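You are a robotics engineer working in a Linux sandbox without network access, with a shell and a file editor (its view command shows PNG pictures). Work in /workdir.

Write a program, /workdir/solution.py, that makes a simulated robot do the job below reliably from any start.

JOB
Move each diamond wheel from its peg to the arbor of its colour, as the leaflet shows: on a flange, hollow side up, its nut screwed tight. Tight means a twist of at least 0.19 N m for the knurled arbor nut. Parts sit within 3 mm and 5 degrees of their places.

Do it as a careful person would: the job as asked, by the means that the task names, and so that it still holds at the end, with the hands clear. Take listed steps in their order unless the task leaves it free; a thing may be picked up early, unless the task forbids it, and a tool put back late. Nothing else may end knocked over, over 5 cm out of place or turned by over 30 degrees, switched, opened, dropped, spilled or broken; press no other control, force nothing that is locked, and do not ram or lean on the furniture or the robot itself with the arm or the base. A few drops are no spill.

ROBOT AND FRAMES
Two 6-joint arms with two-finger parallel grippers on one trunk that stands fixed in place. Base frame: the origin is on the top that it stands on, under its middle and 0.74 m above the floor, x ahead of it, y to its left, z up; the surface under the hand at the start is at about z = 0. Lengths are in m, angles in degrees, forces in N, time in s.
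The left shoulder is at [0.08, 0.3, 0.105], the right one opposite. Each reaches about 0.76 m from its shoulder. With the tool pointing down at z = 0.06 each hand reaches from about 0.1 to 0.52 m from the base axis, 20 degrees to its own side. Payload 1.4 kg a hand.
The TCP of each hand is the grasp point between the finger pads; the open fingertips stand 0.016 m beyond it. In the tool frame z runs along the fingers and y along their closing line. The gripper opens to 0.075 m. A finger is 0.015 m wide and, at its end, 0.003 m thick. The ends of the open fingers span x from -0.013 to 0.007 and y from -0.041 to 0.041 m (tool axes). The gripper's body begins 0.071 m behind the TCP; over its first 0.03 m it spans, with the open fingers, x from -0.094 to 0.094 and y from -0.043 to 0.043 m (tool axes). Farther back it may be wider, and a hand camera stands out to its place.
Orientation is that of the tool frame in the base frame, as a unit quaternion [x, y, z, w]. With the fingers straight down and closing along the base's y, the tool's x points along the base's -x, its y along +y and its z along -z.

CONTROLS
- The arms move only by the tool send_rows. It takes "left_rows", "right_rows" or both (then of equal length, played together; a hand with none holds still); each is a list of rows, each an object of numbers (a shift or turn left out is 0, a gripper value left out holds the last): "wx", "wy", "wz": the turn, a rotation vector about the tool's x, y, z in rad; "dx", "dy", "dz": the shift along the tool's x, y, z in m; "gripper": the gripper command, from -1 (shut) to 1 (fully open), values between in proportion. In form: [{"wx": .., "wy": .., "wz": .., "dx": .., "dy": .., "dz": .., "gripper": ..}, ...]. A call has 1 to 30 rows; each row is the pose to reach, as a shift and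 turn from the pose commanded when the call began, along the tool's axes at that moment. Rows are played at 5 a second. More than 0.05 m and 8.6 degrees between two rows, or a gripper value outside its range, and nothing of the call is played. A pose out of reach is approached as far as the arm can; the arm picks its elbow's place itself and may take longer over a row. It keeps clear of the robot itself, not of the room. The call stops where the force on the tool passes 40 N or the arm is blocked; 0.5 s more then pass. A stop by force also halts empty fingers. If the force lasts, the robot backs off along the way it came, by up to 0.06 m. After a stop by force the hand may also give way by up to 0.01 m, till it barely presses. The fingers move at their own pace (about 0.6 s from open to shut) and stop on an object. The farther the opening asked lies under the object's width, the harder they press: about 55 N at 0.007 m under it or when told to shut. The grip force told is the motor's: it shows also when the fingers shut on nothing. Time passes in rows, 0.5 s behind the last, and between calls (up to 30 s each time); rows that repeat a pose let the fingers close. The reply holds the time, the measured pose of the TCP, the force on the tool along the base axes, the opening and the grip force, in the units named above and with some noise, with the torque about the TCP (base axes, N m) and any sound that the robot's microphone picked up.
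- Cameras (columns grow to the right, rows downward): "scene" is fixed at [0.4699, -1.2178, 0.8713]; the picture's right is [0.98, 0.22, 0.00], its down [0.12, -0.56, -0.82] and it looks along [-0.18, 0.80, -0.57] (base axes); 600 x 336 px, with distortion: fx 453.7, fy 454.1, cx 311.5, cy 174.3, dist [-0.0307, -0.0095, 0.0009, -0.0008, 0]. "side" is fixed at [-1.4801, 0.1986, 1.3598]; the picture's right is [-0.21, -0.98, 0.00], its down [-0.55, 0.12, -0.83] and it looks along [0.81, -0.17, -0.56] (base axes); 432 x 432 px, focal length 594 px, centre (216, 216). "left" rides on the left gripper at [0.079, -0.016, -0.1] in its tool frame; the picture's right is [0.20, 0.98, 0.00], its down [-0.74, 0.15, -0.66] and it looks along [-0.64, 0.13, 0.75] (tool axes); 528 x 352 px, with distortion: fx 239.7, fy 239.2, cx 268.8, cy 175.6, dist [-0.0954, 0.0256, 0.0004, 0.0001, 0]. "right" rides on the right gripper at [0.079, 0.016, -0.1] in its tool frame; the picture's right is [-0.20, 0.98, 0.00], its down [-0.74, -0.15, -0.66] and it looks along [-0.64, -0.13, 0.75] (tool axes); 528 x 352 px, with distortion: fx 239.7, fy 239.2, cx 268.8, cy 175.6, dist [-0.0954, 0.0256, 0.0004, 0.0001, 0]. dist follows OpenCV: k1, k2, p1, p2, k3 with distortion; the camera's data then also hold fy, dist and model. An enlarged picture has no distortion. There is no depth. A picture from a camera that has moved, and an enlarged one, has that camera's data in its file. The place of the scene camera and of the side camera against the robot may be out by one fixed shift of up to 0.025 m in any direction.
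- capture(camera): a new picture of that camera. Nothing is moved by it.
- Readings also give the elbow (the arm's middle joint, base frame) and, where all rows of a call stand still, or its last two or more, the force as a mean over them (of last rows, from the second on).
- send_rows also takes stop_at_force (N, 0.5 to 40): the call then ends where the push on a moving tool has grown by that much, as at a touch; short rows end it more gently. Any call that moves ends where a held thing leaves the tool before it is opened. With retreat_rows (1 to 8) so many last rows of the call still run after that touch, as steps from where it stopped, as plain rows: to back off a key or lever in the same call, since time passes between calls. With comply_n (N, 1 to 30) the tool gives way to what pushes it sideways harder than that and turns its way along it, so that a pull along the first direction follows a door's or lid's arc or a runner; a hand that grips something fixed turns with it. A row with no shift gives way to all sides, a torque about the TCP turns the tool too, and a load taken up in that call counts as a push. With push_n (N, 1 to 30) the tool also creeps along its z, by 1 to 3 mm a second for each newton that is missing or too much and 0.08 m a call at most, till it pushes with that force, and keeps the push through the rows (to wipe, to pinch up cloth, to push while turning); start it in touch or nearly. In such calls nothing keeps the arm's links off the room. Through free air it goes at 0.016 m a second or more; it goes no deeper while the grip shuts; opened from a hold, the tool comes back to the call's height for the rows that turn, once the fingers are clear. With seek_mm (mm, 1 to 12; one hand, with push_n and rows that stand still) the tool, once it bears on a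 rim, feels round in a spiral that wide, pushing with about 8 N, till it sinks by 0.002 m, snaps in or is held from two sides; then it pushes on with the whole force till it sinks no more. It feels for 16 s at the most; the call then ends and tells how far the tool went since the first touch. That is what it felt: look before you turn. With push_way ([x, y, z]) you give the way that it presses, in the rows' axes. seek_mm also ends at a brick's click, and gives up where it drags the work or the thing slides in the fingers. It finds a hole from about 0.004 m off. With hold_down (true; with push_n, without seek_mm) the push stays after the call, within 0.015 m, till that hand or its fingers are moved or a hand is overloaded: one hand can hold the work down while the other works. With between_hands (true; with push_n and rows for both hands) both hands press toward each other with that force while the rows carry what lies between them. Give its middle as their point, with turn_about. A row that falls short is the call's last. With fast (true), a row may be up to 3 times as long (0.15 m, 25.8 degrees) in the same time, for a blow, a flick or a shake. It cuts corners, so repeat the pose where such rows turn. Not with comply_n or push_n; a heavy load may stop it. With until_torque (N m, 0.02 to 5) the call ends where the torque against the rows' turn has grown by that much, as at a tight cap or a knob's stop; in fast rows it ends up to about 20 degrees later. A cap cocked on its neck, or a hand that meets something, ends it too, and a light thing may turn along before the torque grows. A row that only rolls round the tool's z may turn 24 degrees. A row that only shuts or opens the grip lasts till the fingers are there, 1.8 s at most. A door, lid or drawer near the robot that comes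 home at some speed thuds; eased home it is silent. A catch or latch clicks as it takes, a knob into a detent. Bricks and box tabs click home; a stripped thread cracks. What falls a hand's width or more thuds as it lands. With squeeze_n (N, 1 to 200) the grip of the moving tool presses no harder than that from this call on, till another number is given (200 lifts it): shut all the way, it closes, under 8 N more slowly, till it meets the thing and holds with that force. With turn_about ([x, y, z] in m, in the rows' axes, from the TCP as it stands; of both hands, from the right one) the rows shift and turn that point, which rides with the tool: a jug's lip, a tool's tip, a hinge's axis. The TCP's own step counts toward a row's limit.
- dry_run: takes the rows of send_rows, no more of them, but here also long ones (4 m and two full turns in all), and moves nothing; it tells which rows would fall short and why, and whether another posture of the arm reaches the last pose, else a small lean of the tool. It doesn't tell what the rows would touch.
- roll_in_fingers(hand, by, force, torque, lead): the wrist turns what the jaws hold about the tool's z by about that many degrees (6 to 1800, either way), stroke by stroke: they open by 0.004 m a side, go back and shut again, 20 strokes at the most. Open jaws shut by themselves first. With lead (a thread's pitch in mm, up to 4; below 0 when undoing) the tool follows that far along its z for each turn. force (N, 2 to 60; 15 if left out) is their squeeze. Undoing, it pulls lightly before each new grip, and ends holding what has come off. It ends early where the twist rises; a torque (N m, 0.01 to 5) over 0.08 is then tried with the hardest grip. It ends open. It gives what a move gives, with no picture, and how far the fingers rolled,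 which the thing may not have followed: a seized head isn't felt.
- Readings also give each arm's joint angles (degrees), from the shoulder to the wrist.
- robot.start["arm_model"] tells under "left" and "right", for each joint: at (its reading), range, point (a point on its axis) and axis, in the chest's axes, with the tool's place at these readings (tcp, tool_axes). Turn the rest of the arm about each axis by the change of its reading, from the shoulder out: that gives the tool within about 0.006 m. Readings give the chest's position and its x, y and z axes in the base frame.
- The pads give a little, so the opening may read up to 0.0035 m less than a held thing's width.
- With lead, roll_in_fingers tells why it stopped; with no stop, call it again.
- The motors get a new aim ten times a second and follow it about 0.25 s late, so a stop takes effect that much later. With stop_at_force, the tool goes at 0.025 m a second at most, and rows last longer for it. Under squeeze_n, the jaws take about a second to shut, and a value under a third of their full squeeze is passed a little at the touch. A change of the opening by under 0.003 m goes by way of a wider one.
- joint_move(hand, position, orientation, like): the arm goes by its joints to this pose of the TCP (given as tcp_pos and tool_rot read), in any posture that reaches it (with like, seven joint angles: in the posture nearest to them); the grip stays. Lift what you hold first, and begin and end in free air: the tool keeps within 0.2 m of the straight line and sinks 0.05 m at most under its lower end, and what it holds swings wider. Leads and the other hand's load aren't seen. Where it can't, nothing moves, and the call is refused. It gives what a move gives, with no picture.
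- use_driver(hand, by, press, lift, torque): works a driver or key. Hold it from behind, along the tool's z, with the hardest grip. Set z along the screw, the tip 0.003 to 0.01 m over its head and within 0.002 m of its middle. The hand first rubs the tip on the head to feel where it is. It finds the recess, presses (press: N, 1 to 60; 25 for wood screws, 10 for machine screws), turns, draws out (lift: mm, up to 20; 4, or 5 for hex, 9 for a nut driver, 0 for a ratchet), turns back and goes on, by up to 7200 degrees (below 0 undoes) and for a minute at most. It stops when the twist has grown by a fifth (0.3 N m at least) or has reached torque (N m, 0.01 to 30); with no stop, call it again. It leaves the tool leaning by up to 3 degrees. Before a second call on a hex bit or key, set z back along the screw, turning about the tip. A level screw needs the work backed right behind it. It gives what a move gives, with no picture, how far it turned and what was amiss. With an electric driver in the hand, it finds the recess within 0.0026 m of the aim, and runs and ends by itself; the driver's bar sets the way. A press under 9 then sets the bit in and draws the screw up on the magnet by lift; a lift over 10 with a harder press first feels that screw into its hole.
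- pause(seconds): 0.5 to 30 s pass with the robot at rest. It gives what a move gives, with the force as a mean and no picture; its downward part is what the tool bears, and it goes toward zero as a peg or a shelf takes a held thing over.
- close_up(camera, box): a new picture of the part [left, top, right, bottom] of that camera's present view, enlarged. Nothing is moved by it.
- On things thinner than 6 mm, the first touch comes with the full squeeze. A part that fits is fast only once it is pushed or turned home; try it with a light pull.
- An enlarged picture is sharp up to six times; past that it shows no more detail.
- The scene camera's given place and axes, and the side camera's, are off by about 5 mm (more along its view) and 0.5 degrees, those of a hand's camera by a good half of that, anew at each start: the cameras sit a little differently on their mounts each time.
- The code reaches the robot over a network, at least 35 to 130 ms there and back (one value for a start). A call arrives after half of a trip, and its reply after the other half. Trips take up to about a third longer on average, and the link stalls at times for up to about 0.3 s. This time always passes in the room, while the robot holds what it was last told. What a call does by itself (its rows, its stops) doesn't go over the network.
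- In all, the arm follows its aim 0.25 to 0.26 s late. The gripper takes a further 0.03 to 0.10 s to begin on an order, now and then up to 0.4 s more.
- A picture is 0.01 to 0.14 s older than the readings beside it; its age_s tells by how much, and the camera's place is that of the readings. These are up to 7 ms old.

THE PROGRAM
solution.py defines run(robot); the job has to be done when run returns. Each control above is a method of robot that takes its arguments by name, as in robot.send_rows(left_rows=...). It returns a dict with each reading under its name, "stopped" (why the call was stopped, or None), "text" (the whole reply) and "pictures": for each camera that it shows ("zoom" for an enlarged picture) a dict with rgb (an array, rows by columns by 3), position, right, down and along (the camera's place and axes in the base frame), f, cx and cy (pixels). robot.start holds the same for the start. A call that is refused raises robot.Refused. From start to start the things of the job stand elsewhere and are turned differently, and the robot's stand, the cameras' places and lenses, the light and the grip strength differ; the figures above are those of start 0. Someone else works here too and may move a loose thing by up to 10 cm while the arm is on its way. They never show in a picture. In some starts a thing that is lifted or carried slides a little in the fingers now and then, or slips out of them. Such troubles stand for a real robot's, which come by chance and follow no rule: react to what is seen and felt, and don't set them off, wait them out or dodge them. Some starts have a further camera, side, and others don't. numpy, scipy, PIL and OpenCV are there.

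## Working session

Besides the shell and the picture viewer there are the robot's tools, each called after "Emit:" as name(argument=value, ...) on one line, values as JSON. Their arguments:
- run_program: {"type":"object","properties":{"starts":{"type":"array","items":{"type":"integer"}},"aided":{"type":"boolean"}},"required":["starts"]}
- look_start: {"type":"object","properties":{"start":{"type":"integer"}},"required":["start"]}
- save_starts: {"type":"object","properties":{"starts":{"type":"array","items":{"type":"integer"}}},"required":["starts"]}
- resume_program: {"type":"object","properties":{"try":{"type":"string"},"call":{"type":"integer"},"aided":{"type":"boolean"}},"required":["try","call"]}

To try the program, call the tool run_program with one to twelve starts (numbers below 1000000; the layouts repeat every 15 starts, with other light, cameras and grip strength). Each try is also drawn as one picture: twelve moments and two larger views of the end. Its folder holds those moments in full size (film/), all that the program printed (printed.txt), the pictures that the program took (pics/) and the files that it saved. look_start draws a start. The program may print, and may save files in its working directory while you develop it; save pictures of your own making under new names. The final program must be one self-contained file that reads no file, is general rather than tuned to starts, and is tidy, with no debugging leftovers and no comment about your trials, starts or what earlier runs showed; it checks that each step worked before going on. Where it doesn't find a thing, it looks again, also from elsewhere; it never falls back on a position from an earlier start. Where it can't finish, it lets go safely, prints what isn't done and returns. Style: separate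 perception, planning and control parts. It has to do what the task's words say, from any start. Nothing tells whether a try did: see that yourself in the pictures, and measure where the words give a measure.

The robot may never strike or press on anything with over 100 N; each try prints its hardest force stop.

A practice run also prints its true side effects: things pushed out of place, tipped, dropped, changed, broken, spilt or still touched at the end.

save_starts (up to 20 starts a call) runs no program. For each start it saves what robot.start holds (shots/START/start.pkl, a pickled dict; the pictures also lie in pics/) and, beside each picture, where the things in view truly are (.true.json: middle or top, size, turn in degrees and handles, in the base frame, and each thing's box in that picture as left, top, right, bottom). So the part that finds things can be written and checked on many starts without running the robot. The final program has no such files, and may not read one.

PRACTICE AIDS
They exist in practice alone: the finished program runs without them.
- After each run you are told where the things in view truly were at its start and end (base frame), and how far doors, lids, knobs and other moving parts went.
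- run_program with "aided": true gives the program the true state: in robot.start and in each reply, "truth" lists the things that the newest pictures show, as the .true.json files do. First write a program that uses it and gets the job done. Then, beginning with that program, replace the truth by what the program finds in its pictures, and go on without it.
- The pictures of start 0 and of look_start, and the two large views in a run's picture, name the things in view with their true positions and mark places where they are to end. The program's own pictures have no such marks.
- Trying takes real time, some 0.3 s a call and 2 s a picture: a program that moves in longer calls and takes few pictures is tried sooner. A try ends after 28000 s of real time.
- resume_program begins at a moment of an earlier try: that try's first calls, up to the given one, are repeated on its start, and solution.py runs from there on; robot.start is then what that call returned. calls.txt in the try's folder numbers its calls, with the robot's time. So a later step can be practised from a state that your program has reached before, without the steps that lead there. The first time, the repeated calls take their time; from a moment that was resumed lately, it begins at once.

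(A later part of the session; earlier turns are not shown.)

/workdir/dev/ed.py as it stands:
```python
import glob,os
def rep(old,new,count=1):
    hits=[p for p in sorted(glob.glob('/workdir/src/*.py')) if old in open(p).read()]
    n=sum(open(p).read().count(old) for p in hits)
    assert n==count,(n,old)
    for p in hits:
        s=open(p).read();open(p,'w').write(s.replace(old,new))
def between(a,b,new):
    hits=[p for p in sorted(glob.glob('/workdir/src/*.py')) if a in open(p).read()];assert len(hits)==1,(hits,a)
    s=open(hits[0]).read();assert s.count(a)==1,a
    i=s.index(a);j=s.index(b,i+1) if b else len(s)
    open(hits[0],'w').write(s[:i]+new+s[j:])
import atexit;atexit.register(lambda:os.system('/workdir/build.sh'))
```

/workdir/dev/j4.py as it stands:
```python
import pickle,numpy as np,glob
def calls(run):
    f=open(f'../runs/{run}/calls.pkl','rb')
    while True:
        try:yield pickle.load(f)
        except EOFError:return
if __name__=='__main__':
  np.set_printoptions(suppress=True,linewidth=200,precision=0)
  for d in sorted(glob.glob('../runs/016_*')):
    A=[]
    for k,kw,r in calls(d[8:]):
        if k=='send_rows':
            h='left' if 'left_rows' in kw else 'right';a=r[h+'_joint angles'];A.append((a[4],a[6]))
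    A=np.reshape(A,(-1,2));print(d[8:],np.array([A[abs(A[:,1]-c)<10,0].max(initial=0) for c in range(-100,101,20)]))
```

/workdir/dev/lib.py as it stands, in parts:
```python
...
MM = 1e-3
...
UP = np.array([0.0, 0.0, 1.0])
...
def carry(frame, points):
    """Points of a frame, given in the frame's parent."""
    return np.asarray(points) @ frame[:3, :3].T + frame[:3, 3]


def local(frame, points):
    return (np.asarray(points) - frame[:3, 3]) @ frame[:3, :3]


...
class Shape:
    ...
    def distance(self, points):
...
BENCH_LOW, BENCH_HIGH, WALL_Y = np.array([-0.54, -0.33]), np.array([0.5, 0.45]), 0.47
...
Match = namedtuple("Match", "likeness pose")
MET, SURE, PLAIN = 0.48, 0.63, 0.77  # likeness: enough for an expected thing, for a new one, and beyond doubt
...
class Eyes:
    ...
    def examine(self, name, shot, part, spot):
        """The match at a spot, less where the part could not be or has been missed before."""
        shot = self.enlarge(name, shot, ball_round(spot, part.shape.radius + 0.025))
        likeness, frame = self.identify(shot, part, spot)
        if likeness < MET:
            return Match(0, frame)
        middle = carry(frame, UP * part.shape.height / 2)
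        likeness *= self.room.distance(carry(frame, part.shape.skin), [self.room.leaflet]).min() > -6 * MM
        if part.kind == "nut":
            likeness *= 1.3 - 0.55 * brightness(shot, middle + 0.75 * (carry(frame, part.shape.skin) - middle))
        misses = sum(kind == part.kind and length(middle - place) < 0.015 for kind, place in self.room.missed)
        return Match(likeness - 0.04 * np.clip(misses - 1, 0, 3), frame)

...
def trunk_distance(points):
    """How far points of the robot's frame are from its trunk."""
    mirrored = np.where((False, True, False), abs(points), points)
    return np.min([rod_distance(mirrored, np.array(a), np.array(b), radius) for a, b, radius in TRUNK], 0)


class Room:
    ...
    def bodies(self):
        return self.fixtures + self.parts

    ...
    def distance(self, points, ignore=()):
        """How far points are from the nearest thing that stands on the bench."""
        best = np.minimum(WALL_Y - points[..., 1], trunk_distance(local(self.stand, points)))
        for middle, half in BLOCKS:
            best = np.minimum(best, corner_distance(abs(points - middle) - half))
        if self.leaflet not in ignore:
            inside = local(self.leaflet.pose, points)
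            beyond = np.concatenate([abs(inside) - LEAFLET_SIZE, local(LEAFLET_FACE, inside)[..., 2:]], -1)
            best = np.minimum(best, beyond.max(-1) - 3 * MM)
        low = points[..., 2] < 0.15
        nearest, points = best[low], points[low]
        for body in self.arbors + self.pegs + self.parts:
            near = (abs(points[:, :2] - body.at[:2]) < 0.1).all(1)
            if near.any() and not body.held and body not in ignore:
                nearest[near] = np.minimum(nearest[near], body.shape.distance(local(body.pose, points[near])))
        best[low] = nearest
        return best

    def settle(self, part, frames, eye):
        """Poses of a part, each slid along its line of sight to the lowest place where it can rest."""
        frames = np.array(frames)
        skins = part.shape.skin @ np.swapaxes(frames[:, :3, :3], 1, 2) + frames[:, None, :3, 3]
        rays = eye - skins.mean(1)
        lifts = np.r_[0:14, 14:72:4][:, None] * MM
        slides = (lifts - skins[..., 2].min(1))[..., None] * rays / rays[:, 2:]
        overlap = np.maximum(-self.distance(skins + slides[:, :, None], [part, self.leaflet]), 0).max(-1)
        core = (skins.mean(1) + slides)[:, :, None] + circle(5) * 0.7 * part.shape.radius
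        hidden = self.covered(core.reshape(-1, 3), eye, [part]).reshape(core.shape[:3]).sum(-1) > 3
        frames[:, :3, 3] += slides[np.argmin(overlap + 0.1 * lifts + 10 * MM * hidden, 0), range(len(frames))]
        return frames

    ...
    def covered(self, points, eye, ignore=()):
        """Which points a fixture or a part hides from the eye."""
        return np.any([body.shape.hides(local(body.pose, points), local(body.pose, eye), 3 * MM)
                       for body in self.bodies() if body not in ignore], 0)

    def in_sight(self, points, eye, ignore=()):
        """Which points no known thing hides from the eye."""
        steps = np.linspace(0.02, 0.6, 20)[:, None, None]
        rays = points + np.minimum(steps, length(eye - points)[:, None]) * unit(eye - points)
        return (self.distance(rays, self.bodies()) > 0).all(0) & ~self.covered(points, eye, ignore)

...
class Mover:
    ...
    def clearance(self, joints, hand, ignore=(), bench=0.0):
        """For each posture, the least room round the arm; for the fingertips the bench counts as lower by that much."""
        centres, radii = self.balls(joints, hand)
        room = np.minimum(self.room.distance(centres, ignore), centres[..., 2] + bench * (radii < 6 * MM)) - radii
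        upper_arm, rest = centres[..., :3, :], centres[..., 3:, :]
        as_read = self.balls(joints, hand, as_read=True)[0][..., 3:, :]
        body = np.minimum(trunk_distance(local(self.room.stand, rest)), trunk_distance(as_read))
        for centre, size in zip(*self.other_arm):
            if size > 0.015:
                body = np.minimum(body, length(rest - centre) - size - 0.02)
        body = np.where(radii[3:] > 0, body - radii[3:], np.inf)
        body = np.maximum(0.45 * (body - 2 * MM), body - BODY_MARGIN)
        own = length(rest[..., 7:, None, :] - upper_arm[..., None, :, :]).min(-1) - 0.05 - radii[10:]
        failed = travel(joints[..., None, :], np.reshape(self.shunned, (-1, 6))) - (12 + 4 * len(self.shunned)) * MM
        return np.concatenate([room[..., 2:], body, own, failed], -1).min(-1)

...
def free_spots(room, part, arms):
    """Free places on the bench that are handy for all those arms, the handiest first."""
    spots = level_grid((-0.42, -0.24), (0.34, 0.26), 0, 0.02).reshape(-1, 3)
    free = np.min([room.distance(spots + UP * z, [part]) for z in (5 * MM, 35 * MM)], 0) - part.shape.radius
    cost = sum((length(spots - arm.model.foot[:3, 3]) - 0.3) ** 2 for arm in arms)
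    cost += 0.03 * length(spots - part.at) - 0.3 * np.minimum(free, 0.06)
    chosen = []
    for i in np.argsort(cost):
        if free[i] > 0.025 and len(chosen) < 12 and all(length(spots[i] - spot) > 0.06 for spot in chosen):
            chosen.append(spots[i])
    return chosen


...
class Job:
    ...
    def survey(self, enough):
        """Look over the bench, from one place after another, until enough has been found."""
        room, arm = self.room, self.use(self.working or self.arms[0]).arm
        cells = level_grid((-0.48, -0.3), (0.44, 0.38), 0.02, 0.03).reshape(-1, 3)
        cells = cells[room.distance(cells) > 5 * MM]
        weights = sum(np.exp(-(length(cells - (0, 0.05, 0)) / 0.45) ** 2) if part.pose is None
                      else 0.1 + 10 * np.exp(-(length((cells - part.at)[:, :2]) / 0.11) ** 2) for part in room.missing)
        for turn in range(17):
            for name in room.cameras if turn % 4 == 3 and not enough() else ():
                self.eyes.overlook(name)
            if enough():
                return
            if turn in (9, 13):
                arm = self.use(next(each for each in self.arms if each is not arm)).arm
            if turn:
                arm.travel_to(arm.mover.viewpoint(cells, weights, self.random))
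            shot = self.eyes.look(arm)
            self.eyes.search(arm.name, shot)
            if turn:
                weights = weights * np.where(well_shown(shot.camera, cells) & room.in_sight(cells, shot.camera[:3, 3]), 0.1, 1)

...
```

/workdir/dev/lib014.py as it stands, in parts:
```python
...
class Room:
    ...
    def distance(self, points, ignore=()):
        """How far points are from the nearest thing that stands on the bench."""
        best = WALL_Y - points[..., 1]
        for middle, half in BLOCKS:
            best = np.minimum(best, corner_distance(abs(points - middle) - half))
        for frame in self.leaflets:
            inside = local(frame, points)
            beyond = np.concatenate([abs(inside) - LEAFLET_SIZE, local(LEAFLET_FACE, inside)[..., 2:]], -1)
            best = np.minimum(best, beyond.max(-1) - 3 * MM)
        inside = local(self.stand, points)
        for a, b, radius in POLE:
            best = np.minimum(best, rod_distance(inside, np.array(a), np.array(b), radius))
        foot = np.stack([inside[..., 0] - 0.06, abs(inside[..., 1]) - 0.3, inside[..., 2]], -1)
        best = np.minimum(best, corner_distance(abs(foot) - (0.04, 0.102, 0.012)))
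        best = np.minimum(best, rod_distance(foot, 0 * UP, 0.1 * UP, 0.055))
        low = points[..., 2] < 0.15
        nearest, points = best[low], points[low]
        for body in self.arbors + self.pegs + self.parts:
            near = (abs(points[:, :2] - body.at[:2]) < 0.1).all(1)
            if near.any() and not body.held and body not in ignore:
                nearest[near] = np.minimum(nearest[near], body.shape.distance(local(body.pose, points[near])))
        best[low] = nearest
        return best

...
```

```bash
cd /workdir && cp -r src old/src_0425 && cd dev && python - <<'E'
from ed import *
rep('''        best = np.minimum(WALL_Y - points[..., 1], trunk_distance(local(self.stand, points)))
''','''        best = WALL_Y - points[..., 1]
''')
rep('''    def settle(self, part, frames, eye):''','''    def space(self, points, ignore=()):
        """How far points are from the nearest thing, the robot's trunk included."""
        return np.minimum(self.distance(points, ignore), trunk_distance(local(self.stand, points)))

    def in_trunk(self, points):
        """Which points are surely inside the trunk, whose rods are stouter than it is."""
        return trunk_distance(local(self.stand, points)) < -12 * MM

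    def settle(self, part, frames, eye):''')
rep('''        return (self.distance(rays, self.bodies()) > 0).all(0) & ~self.covered(points, eye, ignore)''',
'''        free = (self.distance(rays, self.bodies()) > 0) & ~self.in_trunk(rays)
        return free.all(0) & ~self.covered(points, eye, ignore)''')
rep('''        if likeness < MET:
            return Match(0, frame)
        middle = carry(frame, UP * part.shape.height / 2)
''','''        if likeness < MET:
            return Match(0, frame)
        middle = carry(frame, UP * part.shape.height / 2)
        likeness *= not self.room.in_trunk(middle)
''')
rep("room = np.minimum(self.room.distance(centres, ignore),","room = np.minimum(self.room.space(centres, ignore),")
rep("free = np.min([room.distance(spots + UP * z, [part])","free = np.min([room.space(spots + UP * z, [part])")
rep("cells = cells[room.distance(cells) > 5 * MM]","cells = cells[room.space(cells) > 0]")
E
grep -n "\.distance(" ../src/*.py | cut -c1-170; cat t4.py; cat r1.py
```

```text
../src/45_eyes.py:167:            if askew.likeness < PLAIN or self.room.distance(carry(askew.pose, FLANGE.skin), [part]).min() < 0.02:
../src/45_eyes.py:218:        likeness *= self.room.distance(carry(frame, part.shape.skin), [self.room.leaflet]).min() > -6 * MM
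../src/50_room.py:94:                nearest[near] = np.minimum(nearest[near], body.shape.distance(local(body.pose, points[near])))
../src/50_room.py:100:        return np.minimum(self.distance(points, ignore), trunk_distance(local(self.stand, points)))
../src/50_room.py:113:        overlap = np.maximum(-self.distance(skins + slides[:, :, None], [part, self.leaflet]), 0).max(-1)
../src/50_room.py:134:        free = (self.distance(rays, self.bodies()) > 0) & ~self.in_trunk(rays)
../src/50_room.py:141:            free = (self.distance(tops, self.fixtures) > 2 * MM) & self.in_sight(tops, eye, self.fixtures)
import sys,time;sys.path.insert(0,'/workdir/dev')
from lib import *
import truth as TR
from show import true_room
from multiprocessing import Pool
class R:
    def pause(s,**k):return s.start
def one(a):
    kind,tilt,seed=a;rng=np.random.default_rng(seed);N=seed%15
    r=R();r.start=TR.start(N);room=true_room(N);job=Job(r,room)
    a,b=job.arms
    for x,y in((a,b),(b,a)):x.mover.other_arm=y.mover.balls(y.mover.rest_posture(),y.mover.hand_balls(FULL_OPENING))
    for k in list(SHAPES)[:list(SHAPES).index(kind)]:
        for i in range(3):
            part,arbor=job.choices(k)[0];room.place(part,arbor_goal(part,arbor).pose)
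    ch=job.choices(kind);part,arbor=ch[rng.integers(len(ch))];at=part.at.copy()
    while True:
        u=rng.random();spot=(at*u+arbor.at*(1-u)+rng.normal(0,.04,3))*(1,1,0)
        turn=hinge(2,rng.uniform(0,7))@hinge(0,tilt*DEG)@shift(z=-part.shape.height/2)
        for z in(0,.0085,.0125):
            P=shift(*spot+UP*(z-carry(turn,part.shape.skin)[:,2].min()))@turn
            ok=room.distance(carry(P,part.shape.skin),[part]).min()>0
            if ok:break
        if ok:break
    room.place(part,P);out=f'{kind}{tilt} L{N} {np.round(spot[:2],2)} r{length(spot-a.model.foot[:3,3]):.2f}';T=time.time()
    for i in range(4):
        tr=plan_transfer(room,job.arms,part,arbor)
        if tr is None:out+=' NONE';break
        out+=f' | {tr.arm.name[0]} {tr.cost:.1f} t{round(tr.pick.grip.tilt/DEG)}'
        if tr.goal.arbor:break
        room.place(part,tr.goal.pose)
    return out+f' {time.time()-T:.0f}s'
if __name__=='__main__':
    for o in Pool(2).imap(one,[(k,t,s) for k,t in eval(sys.argv[1]) for s in range(int(sys.argv[2]))]):print(o,flush=True)
"""replay searches: rank of the true place among the leads"""
import sys,pickle,glob,re
from lib import *
import truth as TR
from j4 import calls
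np.set_printoptions(suppress=True,linewidth=200,precision=0)
class R:
    def capture(s,camera):return s.r
for a in sys.argv[1:]:
    run,n0,n1=a.split(':');n0,n1=int(n0),int(n1);S=TR.station(int(run.split('start')[1]))
    job=pickle.load(open(f'../runs/{run}/o/{n0:04}_job.pkl','rb'));room=job.room;rb=job.eyes.robot=R();part=room.missing[-1];true=None;out=[]
    for n,(k,kw,r) in enumerate(calls(run)):
        if n>n1:break
        if n<=n0 or isinstance(r,str):continue
        if k=='send_rows':
            for arm in job.arms:
                if arm.name+'_tool_rot' in r:arm.read(r)
        for t in r.get('truth',[]):
            c=local(S,t['centre'])
            if part.kind in t['name'] and all(length(c-p.middle)>.015 for p in room.all_of(part.kind)):true=c;tilt=t['tilt']
        if k=='capture' and kw['camera'] in FEET and true is not None:
            rb.r=r;arm=[a for a in job.arms if a.name==kw['camera']][0];shot=job.eyes.look(arm);eye=shot.camera[:3,3]
            L=np.reshape(likely_spots(shot,part),(-1,3));ok=room.could_show(part,L,eye)
            d=length(np.cross(true-eye,unit(L-eye)));ws=well_shown(shot.camera,true[None])[0]
            if len(d) and d.min()<.02:
                i=np.flatnonzero(d<.02)[0];m=job.eyes.identify(shot,part,L[i])
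                out.append(f'{n}:{"W"*int(ws)}r{ok[:i].sum() if ok[i] else "X"}/{ok.sum()} {m[0]:.2f} e{1e3*length(carry(m[1],UP*part.shape.height/2)-true):.0f}')
            else:out.append(f'{n}:{"W"*int(ws)}-/{ok.sum()}')
    print(run,part,true*1e3,tilt,'; '.join(out))
```

```bash
cd /workdir && cat ev lg; cat dev/wrap.py dev/log.py dev/stress.py; ls runs/019_start1031 | head -30
```

```text
#!/bin/bash
# ev RUN FROM TO : key events
W=${W:-150} /workdir/lg $1 $2 $3 | grep -E "PLAN|PRINT|LOSE|INJECT|STOP|SEARCH|FORCE${4:+|$4}" | sed -E 's/ t[0-9]+ / /; s/ [0-9.]+s$//; s/Setback: //; s/stopped in row.*the held/held/; s/[()]//g; s/\.[0-9]?([], ])/\1/g' | grep -v "stopped: injected" | awk '{k=$0; sub(/^#[0-9]+ /,"",k); if($2=="SEARCH"){if(k!=s)print; s=k} else if(k!=p)print; if($2!="SEARCH")p=k}'
#!/bin/bash
# lg RUN FROM TO [exclude-regex]
awk -v a=$2 -v b=$3 '{n=substr($2,2)+0} n>=a && n<=b' /workdir/runs/$1/log.txt | grep -Ev "${4:-XXXX}" | cut -c7-${W:-190}
"""Logging wrapper round the library."""
import os,sys,time,re,traceback
import lib
from lib import *
from log import *
import truth as TR
from show import overlay
np.set_printoptions(suppress=True,linewidth=220)
G={}
def true_parts(robot):
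    S=G['S'];out=[]
    for t in robot.last.get('truth',[]):
        for k in('flange','wheel','nut'):
            if k in t['name']:out.append((k,local(S,t['centre']),t.get('tilt'),t.get('yaw')))
    return out
def near_truth(part):
    ts=[t for t in true_parts(G['robot']) if t[0]==part.kind]
    if not ts or part.pose is None:return ''
    t=min(ts,key=lambda t:length(t[1]-part.middle))
    return f'true-seen {mm(t[1]-part.middle)} tilt {t[2]} yaw {t[3]}'
def wrap(cls,name,before=None,after=None):
    f=getattr(cls,name)
    def g(*a,**k):
        t=time.process_time();b=before(*a,**k) if before else None
        r=f(*a,**k)
        if after:after(r,b,time.process_time()-t,*a,**k)
        return r
    setattr(cls,name,g)
def L(*a):
    G['t']=G['robot'].last.get('time',G.get('t',0));log(f"#{G['robot'].n} t{G['t']:.0f}",re.sub(' +',' ',' '.join(map(str,a)).replace('np.float64','').replace('array','')))
def snap(tag,room):
    sh=G['shot'];n=G['robot'].n
    cv2.imwrite(f'o/{n:04}_{tag}.jpg',np.hstack([cv2.resize(overlay(v,sh.camera,room.bodies()),(528,352)) for v in sh.views])[...,::-1])
def install():
    os.makedirs('o',exist_ok=True)
    def a_follow(r,j,t,arm,c,*a,**k):L('  mv',arm.name[0],dg(c[-1]-j).round(1),'err',dg(arm.joints-c[-1]).round(1),mm(arm.tool[:3,3]-arm.model.tool(c[-1])[:3,3]),'F',G['robot'].last[arm.name+'_force'],'tw',round(arm.twist,2),'w',mm(arm.opening))
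    wrap(Arm,'follow',lambda arm,*a,**k:arm.joints,a_follow)
    wrap(Arm,'set_jaws',None,lambda r,b,t,arm,o,**k:L('  jaws',mm(o),mm(arm.opening)))
    wrap(Arm,'trim',None,lambda r,b,t,arm,p,target,*a:L(' trim',r,mm(carry(arm.tool,p)-target)))
    wrap(Mover,'route',None,lambda r,b,t,m,s,g,*a,**k:L(' route',None if r is None else len(r),dg(g).round(0),f'{t:.1f}s'))
    wrap(Arm,'rehearse',None,lambda r,b,t,arm,c:r or L(' REHEARSAL failed',dg(arm.mover.shunned[-1]).round(0)))
    wrap(Room,'lose',lambda room,p:L(' LOSE',p,mm(p.at),sys._getframe(2).f_code.co_name,near_truth(p)))
    wrap(lib,'find_leaflet',None,lambda r,b,t,s,near,span:r is not None and abs(r-near).max()>0 and L(' leaflet',mm(r[:2,3]),dg(r[1,0])))
    wrap(Eyes,'examine',None,lambda r,b,t,*a:r[0]>.5 and L(' examined',round(r[0],2)))
    def a_look(sh,b,t,eyes,arm,focus=None):
        G['shot']=sh;g=gap(b[0],sh.camera);L(' look',arm.name[0],len(arm.model.sightings)>b[1],dg(g[:3]),mm(g[3:]),f'{t:.1f}s')
    wrap(Eyes,'look',lambda e,arm,focus=None:(arm.model.expect(arm.reading,arm.sense)[0],len(arm.model.sightings)),a_look)
    wrap(Eyes,'study_fingers',None,lambda r,b,t,e,arm:L(' fingers',r,dg(arm.model.values[6:12]),mm(arm.model.values[27:])))
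    def a_fit(r,b,t,*a,**k):G['support']=r[0]
    wrap(Eyes,'best_fit',None,a_fit)
    def a_measure(r,b,t,e,arm,part):
        L('MEASURE',part,r,round(G['support'],2),mm(part.at),'moved',mm(part.at-b),'lean',dg(lean(part.pose)),'seat',part.seat,near_truth(part));snap('measure',e.room)
    wrap(Eyes,'measure',lambda e,arm,part:part.at.copy(),a_measure)
    def a_load(r,b,t,e,arm,*a):
        part=arm.load[0];g=gap(b,arm.load[1]);L('LOAD',part,r,round(G['support'],2),mm(part.at),'slip',dg(g[:3]),mm(g[3:]),'lean',dg(lean(part.pose)),near_truth(part));snap('load',e.room)
    wrap(Eyes,'measure_load',lambda e,arm,*a:arm.load[1],a_load)
    def a_ident(r,b,t,e,shot,part,spot):
        trial=Body(part.kind,part.shape,r[1],part.colour)
        L(' ident',part,mm(spot),round(r[0],2),None if r[1] is None else (mm(trial.at),dg(lean(r[1]))),near_truth(trial),f'{t:.1f}s')
        if r[1] is not None:cv2.imwrite(f"o/{G['robot'].n:04}_ident.jpg",overlay(shot.views[-1],shot.camera,[trial])[...,::-1])
    wrap(Eyes,'identify',None,a_ident)
    def a_search(r,b,t,e,name,shot):G['shot']=shot;L('SEARCH missing',[str(p) for p in e.room.missing],f'{t:.1f}s');snap('search',e.room)
    wrap(Eyes,'search',None,a_search)
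    def a_plan(r,b,t,room,arms,part,arbor):
        L('PLAN',part,mm(part.at),'->',arbor,None if r is None else (r.arm.name,round(r.cost,2),dg(r.pick.grip.tilt),mm(r.pick.opening),dg(r.pick.joints).round(0),mm(r.goal.pose[:3,3])),f'{t:.1f}s')
    wrap(lib,'plan_transfer',None,a_plan)
    for n in('take','put','thread_on','lower','screw'):
        wrap(Skills,n,(lambda n:lambda *a,**k:L('==',n))(n))
    wrap(Skills,'test_twist',None,lambda r,b,t,*a:L('TWIST',r))
    def b_step(job,*a):
        L('STEP',*a);r=job.robot
        for o in [job,job.eyes]+job.arms:o.robot=None
        try:pickle.dump(job,open(f'o/{r.n:04}_job.pkl','wb'))
        finally:
            for o in [job,job.eyes]+job.arms:o.robot=r
    wrap(Job,'step',b_step);wrap(Job,'recover',b_step)
    def say(*a):
        if sys.exc_info()[0] in(ValueError,IndexError,np.linalg.LinAlgError):L(traceback.format_exc())
        L('PRINT',*a);G.setdefault('said',{}).setdefault(re.sub(r'Setback: |stopped in row \d+ \(\w+ hand\): |; the commanded.*|the \w+ arm was stopped: ','',a[0])[:60],[]).append(G['robot'].n)
    lib.print=say
def begin(robot):
    robot=G['robot']=Rec(robot);N=int(re.search(r'start(\d+)',os.getcwd()).group(1));G['S']=TR.station(N);G['N']=N
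    install();import stress;stress.install(G,L,N);return robot
def run(robot):
    robot=begin(robot)
    try:lib.run(robot)
    except Exception:
        L(traceback.format_exc());print(traceback.format_exc()[-60:])
    L('END');print(*[f'{k} {v[:4]}x{len(v)};' for k,v in G.get('said',{}).items()],'calls',robot.n,'real',round(time.time()-T0),'cpu',round(time.process_time()))
import time,pickle,lib,numpy as np,cv2
from show import overlay
F=open('log.txt','w');T0=time.time()
def log(*a):print(f'{time.time()-T0:5.0f}',*a,file=F,flush=True)
def mm(x):return (np.asarray(x)*1e3).round(1)
def dg(x):return np.degrees(x).round(2)
class Rec:
    def __init__(s,r):s.r=r;s.start=r.start;s.Refused=r.Refused;s.f=open('calls.pkl','wb');pickle.dump(('start',{},r.start),s.f);s.n=0;s.last=r.start
    def __getattr__(s,k):
        def f(**kw):
            s.n+=1
            if s.n>1500 or time.time()-T0>3000:raise KeyError('practice cap')
            try:r=getattr(s.r,k)(**kw)
            except s.Refused as e:log('REFUSED',s.n,k,e);pickle.dump((k,kw,str(e)),s.f);raise
            pickle.dump((k,kw,r),s.f);s.f.flush();s.last=r
            if r.get('stopped'):log('STOP',s.n,k,r['stopped'])
            return r
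        return f
def truth(robot,name,near,S):
    ts=[t for t in robot.last.get('truth',[]) if name in t['name']]
    if not ts:return None
    t=min(ts,key=lambda t:np.linalg.norm(lib.local(S,t['centre'])-near));return mm(lib.local(S,t['centre'])),t['tilt'],t['yaw']
"""Practice only: put parts in odd poses so that the recoveries get exercised."""
import lib
from lib import *
def drops(G,L,N,prob):
    rng=np.random.default_rng(N);done=set();play=Arm.play
    def p(arm,commands,opening=None,**o):
        import sys
        if arm.load and sys._getframe(2).f_code.co_name=='g' and len(commands)>12 and G.get('travel') and arm.load[0] not in done:
            done.add(arm.load[0])
            if rng.random()<prob[arm.load[0].kind]:
                k=int(rng.integers(1,len(commands)-4));L('INJECTED DROP',arm.load[0],k,len(commands))
                play(arm,commands[:k]);play(arm,commands[k:k+2]+commands[k+1:k+2]*2,min(.075,arm.grip.width+rng.uniform(.005,.02)))
                play(arm,commands[k+1:k+2]*4,0);arm.in_step=False
                return 'injected'
        return play(arm,commands,opening,**o)
    Arm.play=p
    tt=Arm.travel_to
    def t(*a,**k):
        G['travel']=True
        try:return tt(*a,**k)
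        finally:G['travel']=False
    Arm.travel_to=t
def upset(G,L,N):
    step=Job.step;done=set();rng=np.random.default_rng(N)
    def force(job,part,new_lean,then):
        arm=job.arms[0];sk=job.use(arm)
        for pick in best_picks(arm.mover,part,part.pose,new_lean,56*DEG):
            opts=[]
            for c,goal,stop in stops(arm.mover,part,pick.grip,free_spots(job.room,part,[arm]),new_lean):
                nxt=[0] if then is None else [p.cost for p in best_picks(arm.mover,part,stop,then,56*DEG)]
                if nxt:opts.append((c+nxt[0]+rng.random(),goal.pose))
                if len(opts)>8:break
            if opts:
                stop=min(opts,key=lambda o:o[0])[1];L('FORCE',part,round(new_lean/DEG),round(pick.grip.tilt/DEG),(stop[:3,3]*1e3).round())
                if sk.take(part,pick):sk.put(Goal(stop,PICK_RISE,None))
                return
        L('FORCE none')
    def s(job,kind):
        if kind not in done and job.choices(kind):
            done.add(kind);part=job.choices(kind)[0][0]
            seq=[np.pi/2] if kind=='flange' or N%3==0 else [np.pi/2,np.pi]
            for a,b in zip(seq,seq[1:]+[None]):
                for _ in range(3):
                    if part in job.room.parts and lean(part.pose)<a-.3:job.attempt(force,job,part,a,b)
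            if part in job.room.parts:job.room.lose(part)
        return step(job,kind)
    Job.step=s
def install(G,L,N):
    if 1000<=N<2000:drops(G,L,N,dict(flange=.5,wheel=1,nut=1))
    if 2000<=N<3000:upset(G,L,N)
calls.pkl
calls.txt
film
film.png
log.txt
o
pics
printed.txt
solution.py
```

```bash
cd /workdir && ./ev 019_start1031 0 400 | head -40; cd dev; sed -i 's/ok=room.distance(/ok=room.space(/' t4.py; timeout 500 python t4.py "[('nut',180),('wheel',180),('nut',90)]" 5
```

```text
#10 SEARCH missing ['nut', 'nut', 'nut']
#18 SEARCH missing []
#41 PLAN flange [ -67 -119 -0 ] -> blue arbor 'right', 0.03, 0, 75, [ 43, -21, 139, 61, -0, 31], [130, 0, 28] 
#65 PLAN flange [-239 37 -0 ] -> green arbor 'right', 0.01, 0, 75, [ 81, 27, 87, 64, -1, -21], [-130, 0, 28] 0
#91 PLAN flange [-377 54 -0 ] -> red arbor 'right', 2.07, 20, 75, [94, 32, 77, 51, 10, 28], [ 0, 0, 28]
#92 PRINT the right arm finds no free way.
#92 PLAN flange [-377 54 -0 ] -> red arbor 'right', 2.47, 25, 75, [95, 29, 83, 46, 16, 36], [ 0, 0, 28]
#93 PRINT the right arm finds no free way.
#93 PLAN flange [-377 54 -0 ] -> red arbor 'right', 2.77, 30, 75, [97, 26, 89, 40, 20, 37], [ 0, 0, 28]
#94 PRINT the right arm finds no free way.
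#94 PLAN flange [-377 54 -0 ] -> red arbor 'left', 3.25, -5, 75, [-86, -11, 132, 63, 2, -19], [-400, -180, 0]
#115 PLAN flange [-377 54 -0 ] -> red arbor 'left', 4.19, -5, 75, [-88, -12, 133, 63, 4, -16], [-400, -180, 0]
#125 PRINT the left arm finds no free way.
#128  LOSE flange [-375 52 79] let_go true-seen [ 1 -0 -79] tilt 0 yaw -98.0
#131 PLAN flange [-375 53 -0 ] -> red arbor 'right', 3.07, 30, 75, [ 91, 22, 96, 30, -8, -16], [ 0, 0, 28] 0.3
#159 PLAN green wheel [ 0 145 24] -> green arbor 'right', 0, 0, 24, [33, 39, 61, 78, -0, -1], [-130, 0, 42] 1
#172 INJECTED DROP green wheel 13 19
#175  LOSE green wheel [-129 1 81] recover true-seen [ 0 6 -22] tilt 30 yaw -45.0
#179 SEARCH missing ['green wheel']
#206 SEARCH missing []
#206 PLAN green wheel [-140 2 54] -> green arbor 'right', 1, 20, 24, [64, 20, 85, 80, -6, 20], [-130, 0, 42]
#211 PLAN green wheel [-130 0 61] -> green arbor 'right', 1.19, 25, 24, [53, 11, 94, 78, -2, 9], [-130, 0, 42]
#233 PLAN blue wheel [-130 145 24] -> blue arbor 'right', 0, 0, 24, [52, 40, 59, 79, -1, 3], [130, 0, 42] 1.6
#245 INJECTED DROP blue wheel 4 25
#248  LOSE blue wheel [-74 147 86] recover true-seen [ 13 -22 -54] tilt 90 yaw 70.0
#252 PLAN red wheel [130 145 24] -> red arbor 'right', 0.53, 0, 24, [14, 41, 58, 80, 0, 33], [ 0, 0, 42]
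#261 INJECTED DROP red wheel 8 18
#264  LOSE red wheel [28 48 91] recover true-seen [ 15 34 -81] tilt 4 yaw -10.0
#268 PLAN red wheel [43 82 10 ] -> red arbor 'right', 0, 0, 24, [ 37, 28, 83, 71, 0, -12], [ 0, 0, 42]
#297 PLAN blue wheel [-75 117 44] -> blue arbor 'right', 3.64, 90, 50, [ 49, 23, 78, 69, -1, -24], [ 240 , -226.
#316 PLAN blue wheel [ 273 -225 27] -> blue arbor 'right', 4.26, 50, 24, [-75, 25, 104, 72, -32, 49], [ 260, -22
#321 PLAN blue wheel [ 268 -225 37] -> blue arbor 'right', 3.47, 45, 24, [-78, 28, 101, 78, -35, 44], [ 240, -220
#340 PLAN blue wheel [ 242 -219 0] -> blue arbor 'right', 0.38, 0, 24, [-32, 15, 102, 62, 1, 1], [130, 0, 42]
#363 PLAN nut [226 -77 0 ] -> blue arbor 'right', 0.32, 0, 62, [-12, 22, 91, 66, 0, -1], [130, 0, 55]
#373 INJECTED DROP nut 1 15
#376  LOSE nut [217 -59 80] recover true-seen [ 10 -11 -80] tilt 0 yaw 125.0
#380 PLAN nut [275 21 0 ] -> blue arbor 'right', 0.34, 0, 62, [-7, 45, 54, 80, 0, 26], [130, 0, 55]
#391 INJECTED DROP nut 8 19
#394  LOSE nut [184 20 99] recover true-seen [ 43 -90 -99] tilt 0 yaw 125.0
#398 PLAN nut [319 169 0 ] -> blue arbor 'right', 1.96, 30, 62, [ 5, 50, 47, 51, 2, 0], [130, 0, 55]
nut180 L0 [0.2  0.05] r0.43 | r 10.2 t-175 | r 10.1 t-140 | r 4.5 t90 | r 4.1 t-45 17s
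nut180 L1 [ 0.09 -0.17] r0.24 | r 8.6 t-140 | r 4.1 t-90 | r 3.8 t-45 | r 0.3 t0 16s
nut180 L2 [ 0.07 -0.07] r0.29 | r 7.6 t-135 | r 4.2 t-90 | r 3.9 t-45 | r 0.3 t0 19s
nut180 L3 [0.08 0.08] r0.38 | r 9.4 t-180 | r 9.4 t-140 | r 4.6 t90 | r 4.2 t-45 24s
nut180 L4 [0.32 0.2 ] r0.62 | r 8.9 t-140 | r 4.1 t-90 | r 3.9 t-45 | r 0.3 t0 14s
wheel180 L0 [0.06 0.04] r0.34 | r 6.3 t-135 | r 7.3 t50 | r 0.4 t0 11s
wheel180 L1 [0.01 0.09] r0.40 | r 7.6 t-135 | r 7.4 t50 | r 0.4 t0 11s
wheel180 L2 [0.08 0.09] r0.43 | r 6.5 t-135 | r 7.4 t50 | r 0.4 t0 12s
wheel180 L3 [0.06 0.05] r0.34 | r 8.1 t-135 | r 4.5 t90 | r 3.6 t45 | r 0.4 t0 22s
wheel180 L4 [0.07 0.09] r0.39 | r 6.6 t-135 | r 7.3 t50 | r 0.4 t0 11s
nut90 L0 [0.2  0.05] r0.43 | r 4.2 t-90 | r 3.8 t-45 | r 0.3 t0 7s
nut90 L1 [ 0.09 -0.17] r0.24 | r 4.4 t90 | r 4.0 t-45 | r 0.3 t0 8s
nut90 L2 [ 0.07 -0.07] r0.29 | r 4.9 t-45 | r 0.3 t0 1s
nut90 L3 [0.08 0.08] r0.38 | r 5.7 t90 | r 4.5 t-45 | r 0.3 t0 11s
nut90 L4 [0.32 0.2 ] r0.62 | r 5.1 t-45 | r 0.3 t0 2s
```

```bash
cd /workdir && ./lg 019_start1031 88 135 | grep -v "^#[0-9]* t[0-9]*  *look" | head -70; cat dev/c1.py; ls runs/019_start1031/o | grep pkl | head
```

```text
#88 t114  jaws 75.0 74.6
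#89 t117  mv r [-0.2 -2.3 -9.8 12. 0. -0.2] err [-0.3 0.3 -0.5 0.3 -0. -0.2] [1.1 1.2 0.6] F [1.8, 3.2, 0.6] tw -0.01 w 74.6
#91 t117 MEASURE flange True 0.89 [-129.7 -0.1 28. ] moved [ 0.3 -0.1 0. ] lean 0.05 seat green arbor true-seen [ 0.3 0.1 -0. ] tilt 0 yaw 81.0
#91 t117 STEP flange
#91 t117 PLAN flange [-377.3 54.9 -0. ] -> red arbor ('right', (2.07), (20.0), (75.0), ([94., 32., 77., 51., 10., 28.]), ([ 0., 0., 28.])) 0.4s
#91 t117 == take
#92 t119  jaws 75.0 74.6
#92 t119  route None [94. 32. 77. 51. 10. 28.] 2.5s
#92 t119 PRINT Setback: the right arm finds no free way.
#92 t119 STEP
#92 t119 STEP flange
#92 t119 PLAN flange [-377.3 54.9 -0. ] -> red arbor ('right', (2.47), (25.0), (75.0), ([95., 29., 83., 46., 16., 36.]), ([ 0., 0., 28.])) 0.4s
#92 t119 == take
#93 t123  jaws 75.0 74.6
#93 t123  route None [95. 29. 83. 46. 16. 36.] 2.4s
#93 t123 PRINT Setback: the right arm finds no free way.
#93 t123 STEP
#93 t123 STEP flange
#93 t123 PLAN flange [-377.3 54.9 -0. ] -> red arbor ('right', (2.77), (30.0), (75.0), ([97., 26., 89., 40., 20., 37.]), ([ 0., 0., 28.])) 0.3s
#93 t123 == take
#94 t127  jaws 75.0 74.6
#94 t127  route None [97. 26. 89. 40. 20. 37.] 2.2s
#94 t127 PRINT Setback: the right arm finds no free way.
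#94 t127 STEP
#94 t127 STEP flange
#94 t127 PLAN flange [-377.3 54.9 -0. ] -> red arbor ('left', (3.25), (-5.0), (75.0), ([-86., -11., 132., 63., 2., -19.]), ([-400., -180., 0.])) 1.8s
#94 t127  route 2 [-90. 0. 42. 82. 0. 0.] 0.1s
#97 t139  mv r [-152.6 -10.2 -56.1 9.6 0.8 1.5] err [-0.1 -0.7 -0.7 -0.1 1. -0. ] [-5.1 0.6 7.1] F [-0.4, 3.0, -5.5] tw 0.02 w 74.6
#97 t139  route 3 [-76. -25. 105. 64. -17. 8.] 0.5s
#99 t146  mv l [-166. -25.2 63.6 -19.3 -17. 8.3] err [-0.1 0.1 -0.2 0.3 -0.1 -0.1] [-0.3 0.2 0.5] F [-1.0, -2.2, 0.7] tw 0.01 w 45.1
#100 t146 SEARCH missing [] 0.0s
#102 t146  fingers True [-0.01 0.04 -0.01 0.11 -2.6 3.75] [-1.1 -0.9 -1. ]
#102 t146  route 3 [-85. 8. 80. 63. -32. -82.] 0.1s
#104 t152  mv l [ -8.5 33.1 -25.4 -0.8 -15.1 -90.6] err [ 0.3 -0.3 0.2 0.1 0.2 0.8] [-0.7 2.6 0.2] F [0.6, 1.0, -1.9] tw 0.12 w 25.0
#105 t152 SEARCH missing [] 0.0s
#107 t152  fingers True [-0.01 0.33 -0.21 -0.08 -2.62 3.82] [-1.2 -0.6 -0.8]
#107 t152  route 2 [-68. -25. 115. 45. -6. -39.] 0.1s
#109 t157  mv l [ 16.6 -32.9 35. -18.2 26.5 42.6] err [-0.1 -0.6 -0.3 0.2 -0.5 -0.7] [-0.6 0.6 4.9] F [-1.1, 1.5, 0.4] tw -0.0 w 60.0
#110 t157 SEARCH missing [] 0.0s
#112 t157  fingers True [-0.01 0.38 -0.31 0.09 -2.6 3.8 ] [-1.2 -0.5 -0.9]
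#112 t157  route 2 [-65. -6. 94. 64. -18. -24.] 0.1s
#114 t160  mv l [ 2.9 19.1 -20.2 19.3 -12. 16. ] err [ 0.4 -0.1 0.1 -0.1 0. -0.1] [0.4 1.6 0.1] F [0.0, 0.7, -2.6] tw -0.04 w 45.1
#115 t160 SEARCH missing [] 0.0s
#115 t160 STEP flange
#115 t160 PLAN flange [-377.3 54.9 -0. ] -> red arbor ('left', (4.19), (-5.0), (75.0), ([-88., -12., 133., 63., 4., -16.]), ([-400., -180., 0.])) 1.6s
#115 t160 == take
#116 t164  jaws 75.0 74.9
#116 t164  route 3 [-88. -12. 133. 63. 4. -16.] 0.4s
#118 t167  mv l [-22.8 -5.5 38.8 -1.2 22.5 7.4] err [-0.3 0.3 0.1 0.1 0.1 -0.2] [-1.8 0. -0.8] F [0.5, -2.3, -0.3] tw -0.01 w 74.9
#120 t167 MEASURE flange True 0.84 [-378. 54.2 0.2] moved [-0.7 -0.7 0.2] lean 0.09 seat None true-seen [ 1.8 0.3 -0.2] tilt 0 yaw -99.0
#121 t170  mv l [ 0. 0. 0. -0.7 0. 0. ] err [ 0.1 0. 0. -0.4 -0.1 -0.1] [ 1.4 -0.9 -0.5] F [0.2, -3.0, 1.2] tw -0.0 w 74.9
#121 t170  trim None [ 0.1 -0.3 -3.1]
#122 t172  mv l [-0.2 3.2 4.1 -6.6 -0.2 -0.3] err [ 0.1 -0. 0.3 -0.2 0.1 0.2] [-0.4 0.7 -1.1] F [-0.1, 1.2, -1.2] tw 0.01 w 74.9
#123 t174  mv l [ 0. 0.5 0. -0.4 0. 0. ] err [ 0. 0.1 -0. 0. 0. -0.1] [-0. -0.1 -0.1] F [-0.6, -0.7, -0.3] tw 0.0 w 74.9
#123 t174  trim None [ 0.1 -0. -0.1]
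#124 t176  jaws 0.0 49.0
#125 t179  mv l [ 0.1 -3.1 -5.3 8.4 -0. 0.1] err [ 0.1 -0.1 0.3 -0.7 0. 0.1] [ 1.2 -0.8 -1.4] F [0.7, 0.5, -1.5] tw 0.05 w 49.0
#125 t179 == put
#125 t179  route None [-131. 12. 108. 57. -2. 112.] 4.4s
#125 t179 PRINT Setback: the left arm finds no free way.
#125 t179 STEP
#126 t186  mv l [ 0.2 -2.6 -10. 12.6 -0. 0.2] err [ 0. -0. 0.5 -0.8 -0. 0. ] [ 0.9 -0.4 -2.7] F [0.4, 1.1, -3.4] tw 0.01 w 49.0
#126 t186 == put
#126 t186  route None [-132. 24. 91. 67. -1. 36.] 3.2s
#126 t186 PRINT Setback: the left arm finds no free way.
#126 t186 STEP
#126 t186 == put
#126 t186  route None [-130. 26. 88. 69. 0. 23.] 3.3s
#126 t186 PRINT Setback: the left arm finds no free way.
#126 t186 STEP
import sys,pickle,glob
from lib import *
from j4 import calls
np.set_printoptions(suppress=True,linewidth=200,precision=1)
run=sys.argv[1];ns=list(map(int,sys.argv[2:]))
f=[p for p in sorted(glob.glob(f'../runs/{run}/o/*_job.pkl')) if int(p.split('/')[-1][:4])>=max(ns)][0]
job=pickle.load(open(f,'rb'));arm=job.working
print(arm.name,'foot',arm.model.foot[:3,3]*1e3,'stand',job.room.stand[:3,3]*1e3)
for n,(k,kw,r) in enumerate(calls(run)):
    if n in ns:
        arm.read(r);c,rad=arm.balls();T=arm.tool
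        d=job.room.distance(c)-rad;b=c[:,2]-rad
        print(n,'tcp',T[:3,3]*1e3,'z',T[:3,2]*100,'x',T[:3,0]*100,r[arm.name+'_force'],r[arm.name+'_moment'])
        for i in np.argsort(d)[:3]:print('   obst',i,local(T,c[i])*1e3,c[i]*1e3,round(d[i]*1e3,1))
        for i in list(np.argsort(b)[:1])+[46+np.argmin(b[46:]),np.argmin(b[:10])]:print('   bench',i,local(T,c[i])*1e3,round(b[i]*1e3,1))
    if n>max(ns):break
0041_job.pkl
0065_job.pkl
0091_job.pkl
0092_job.pkl
0093_job.pkl
0094_job.pkl
0115_job.pkl
0125_job.pkl
0126_job.pkl
0128_job.pkl
```

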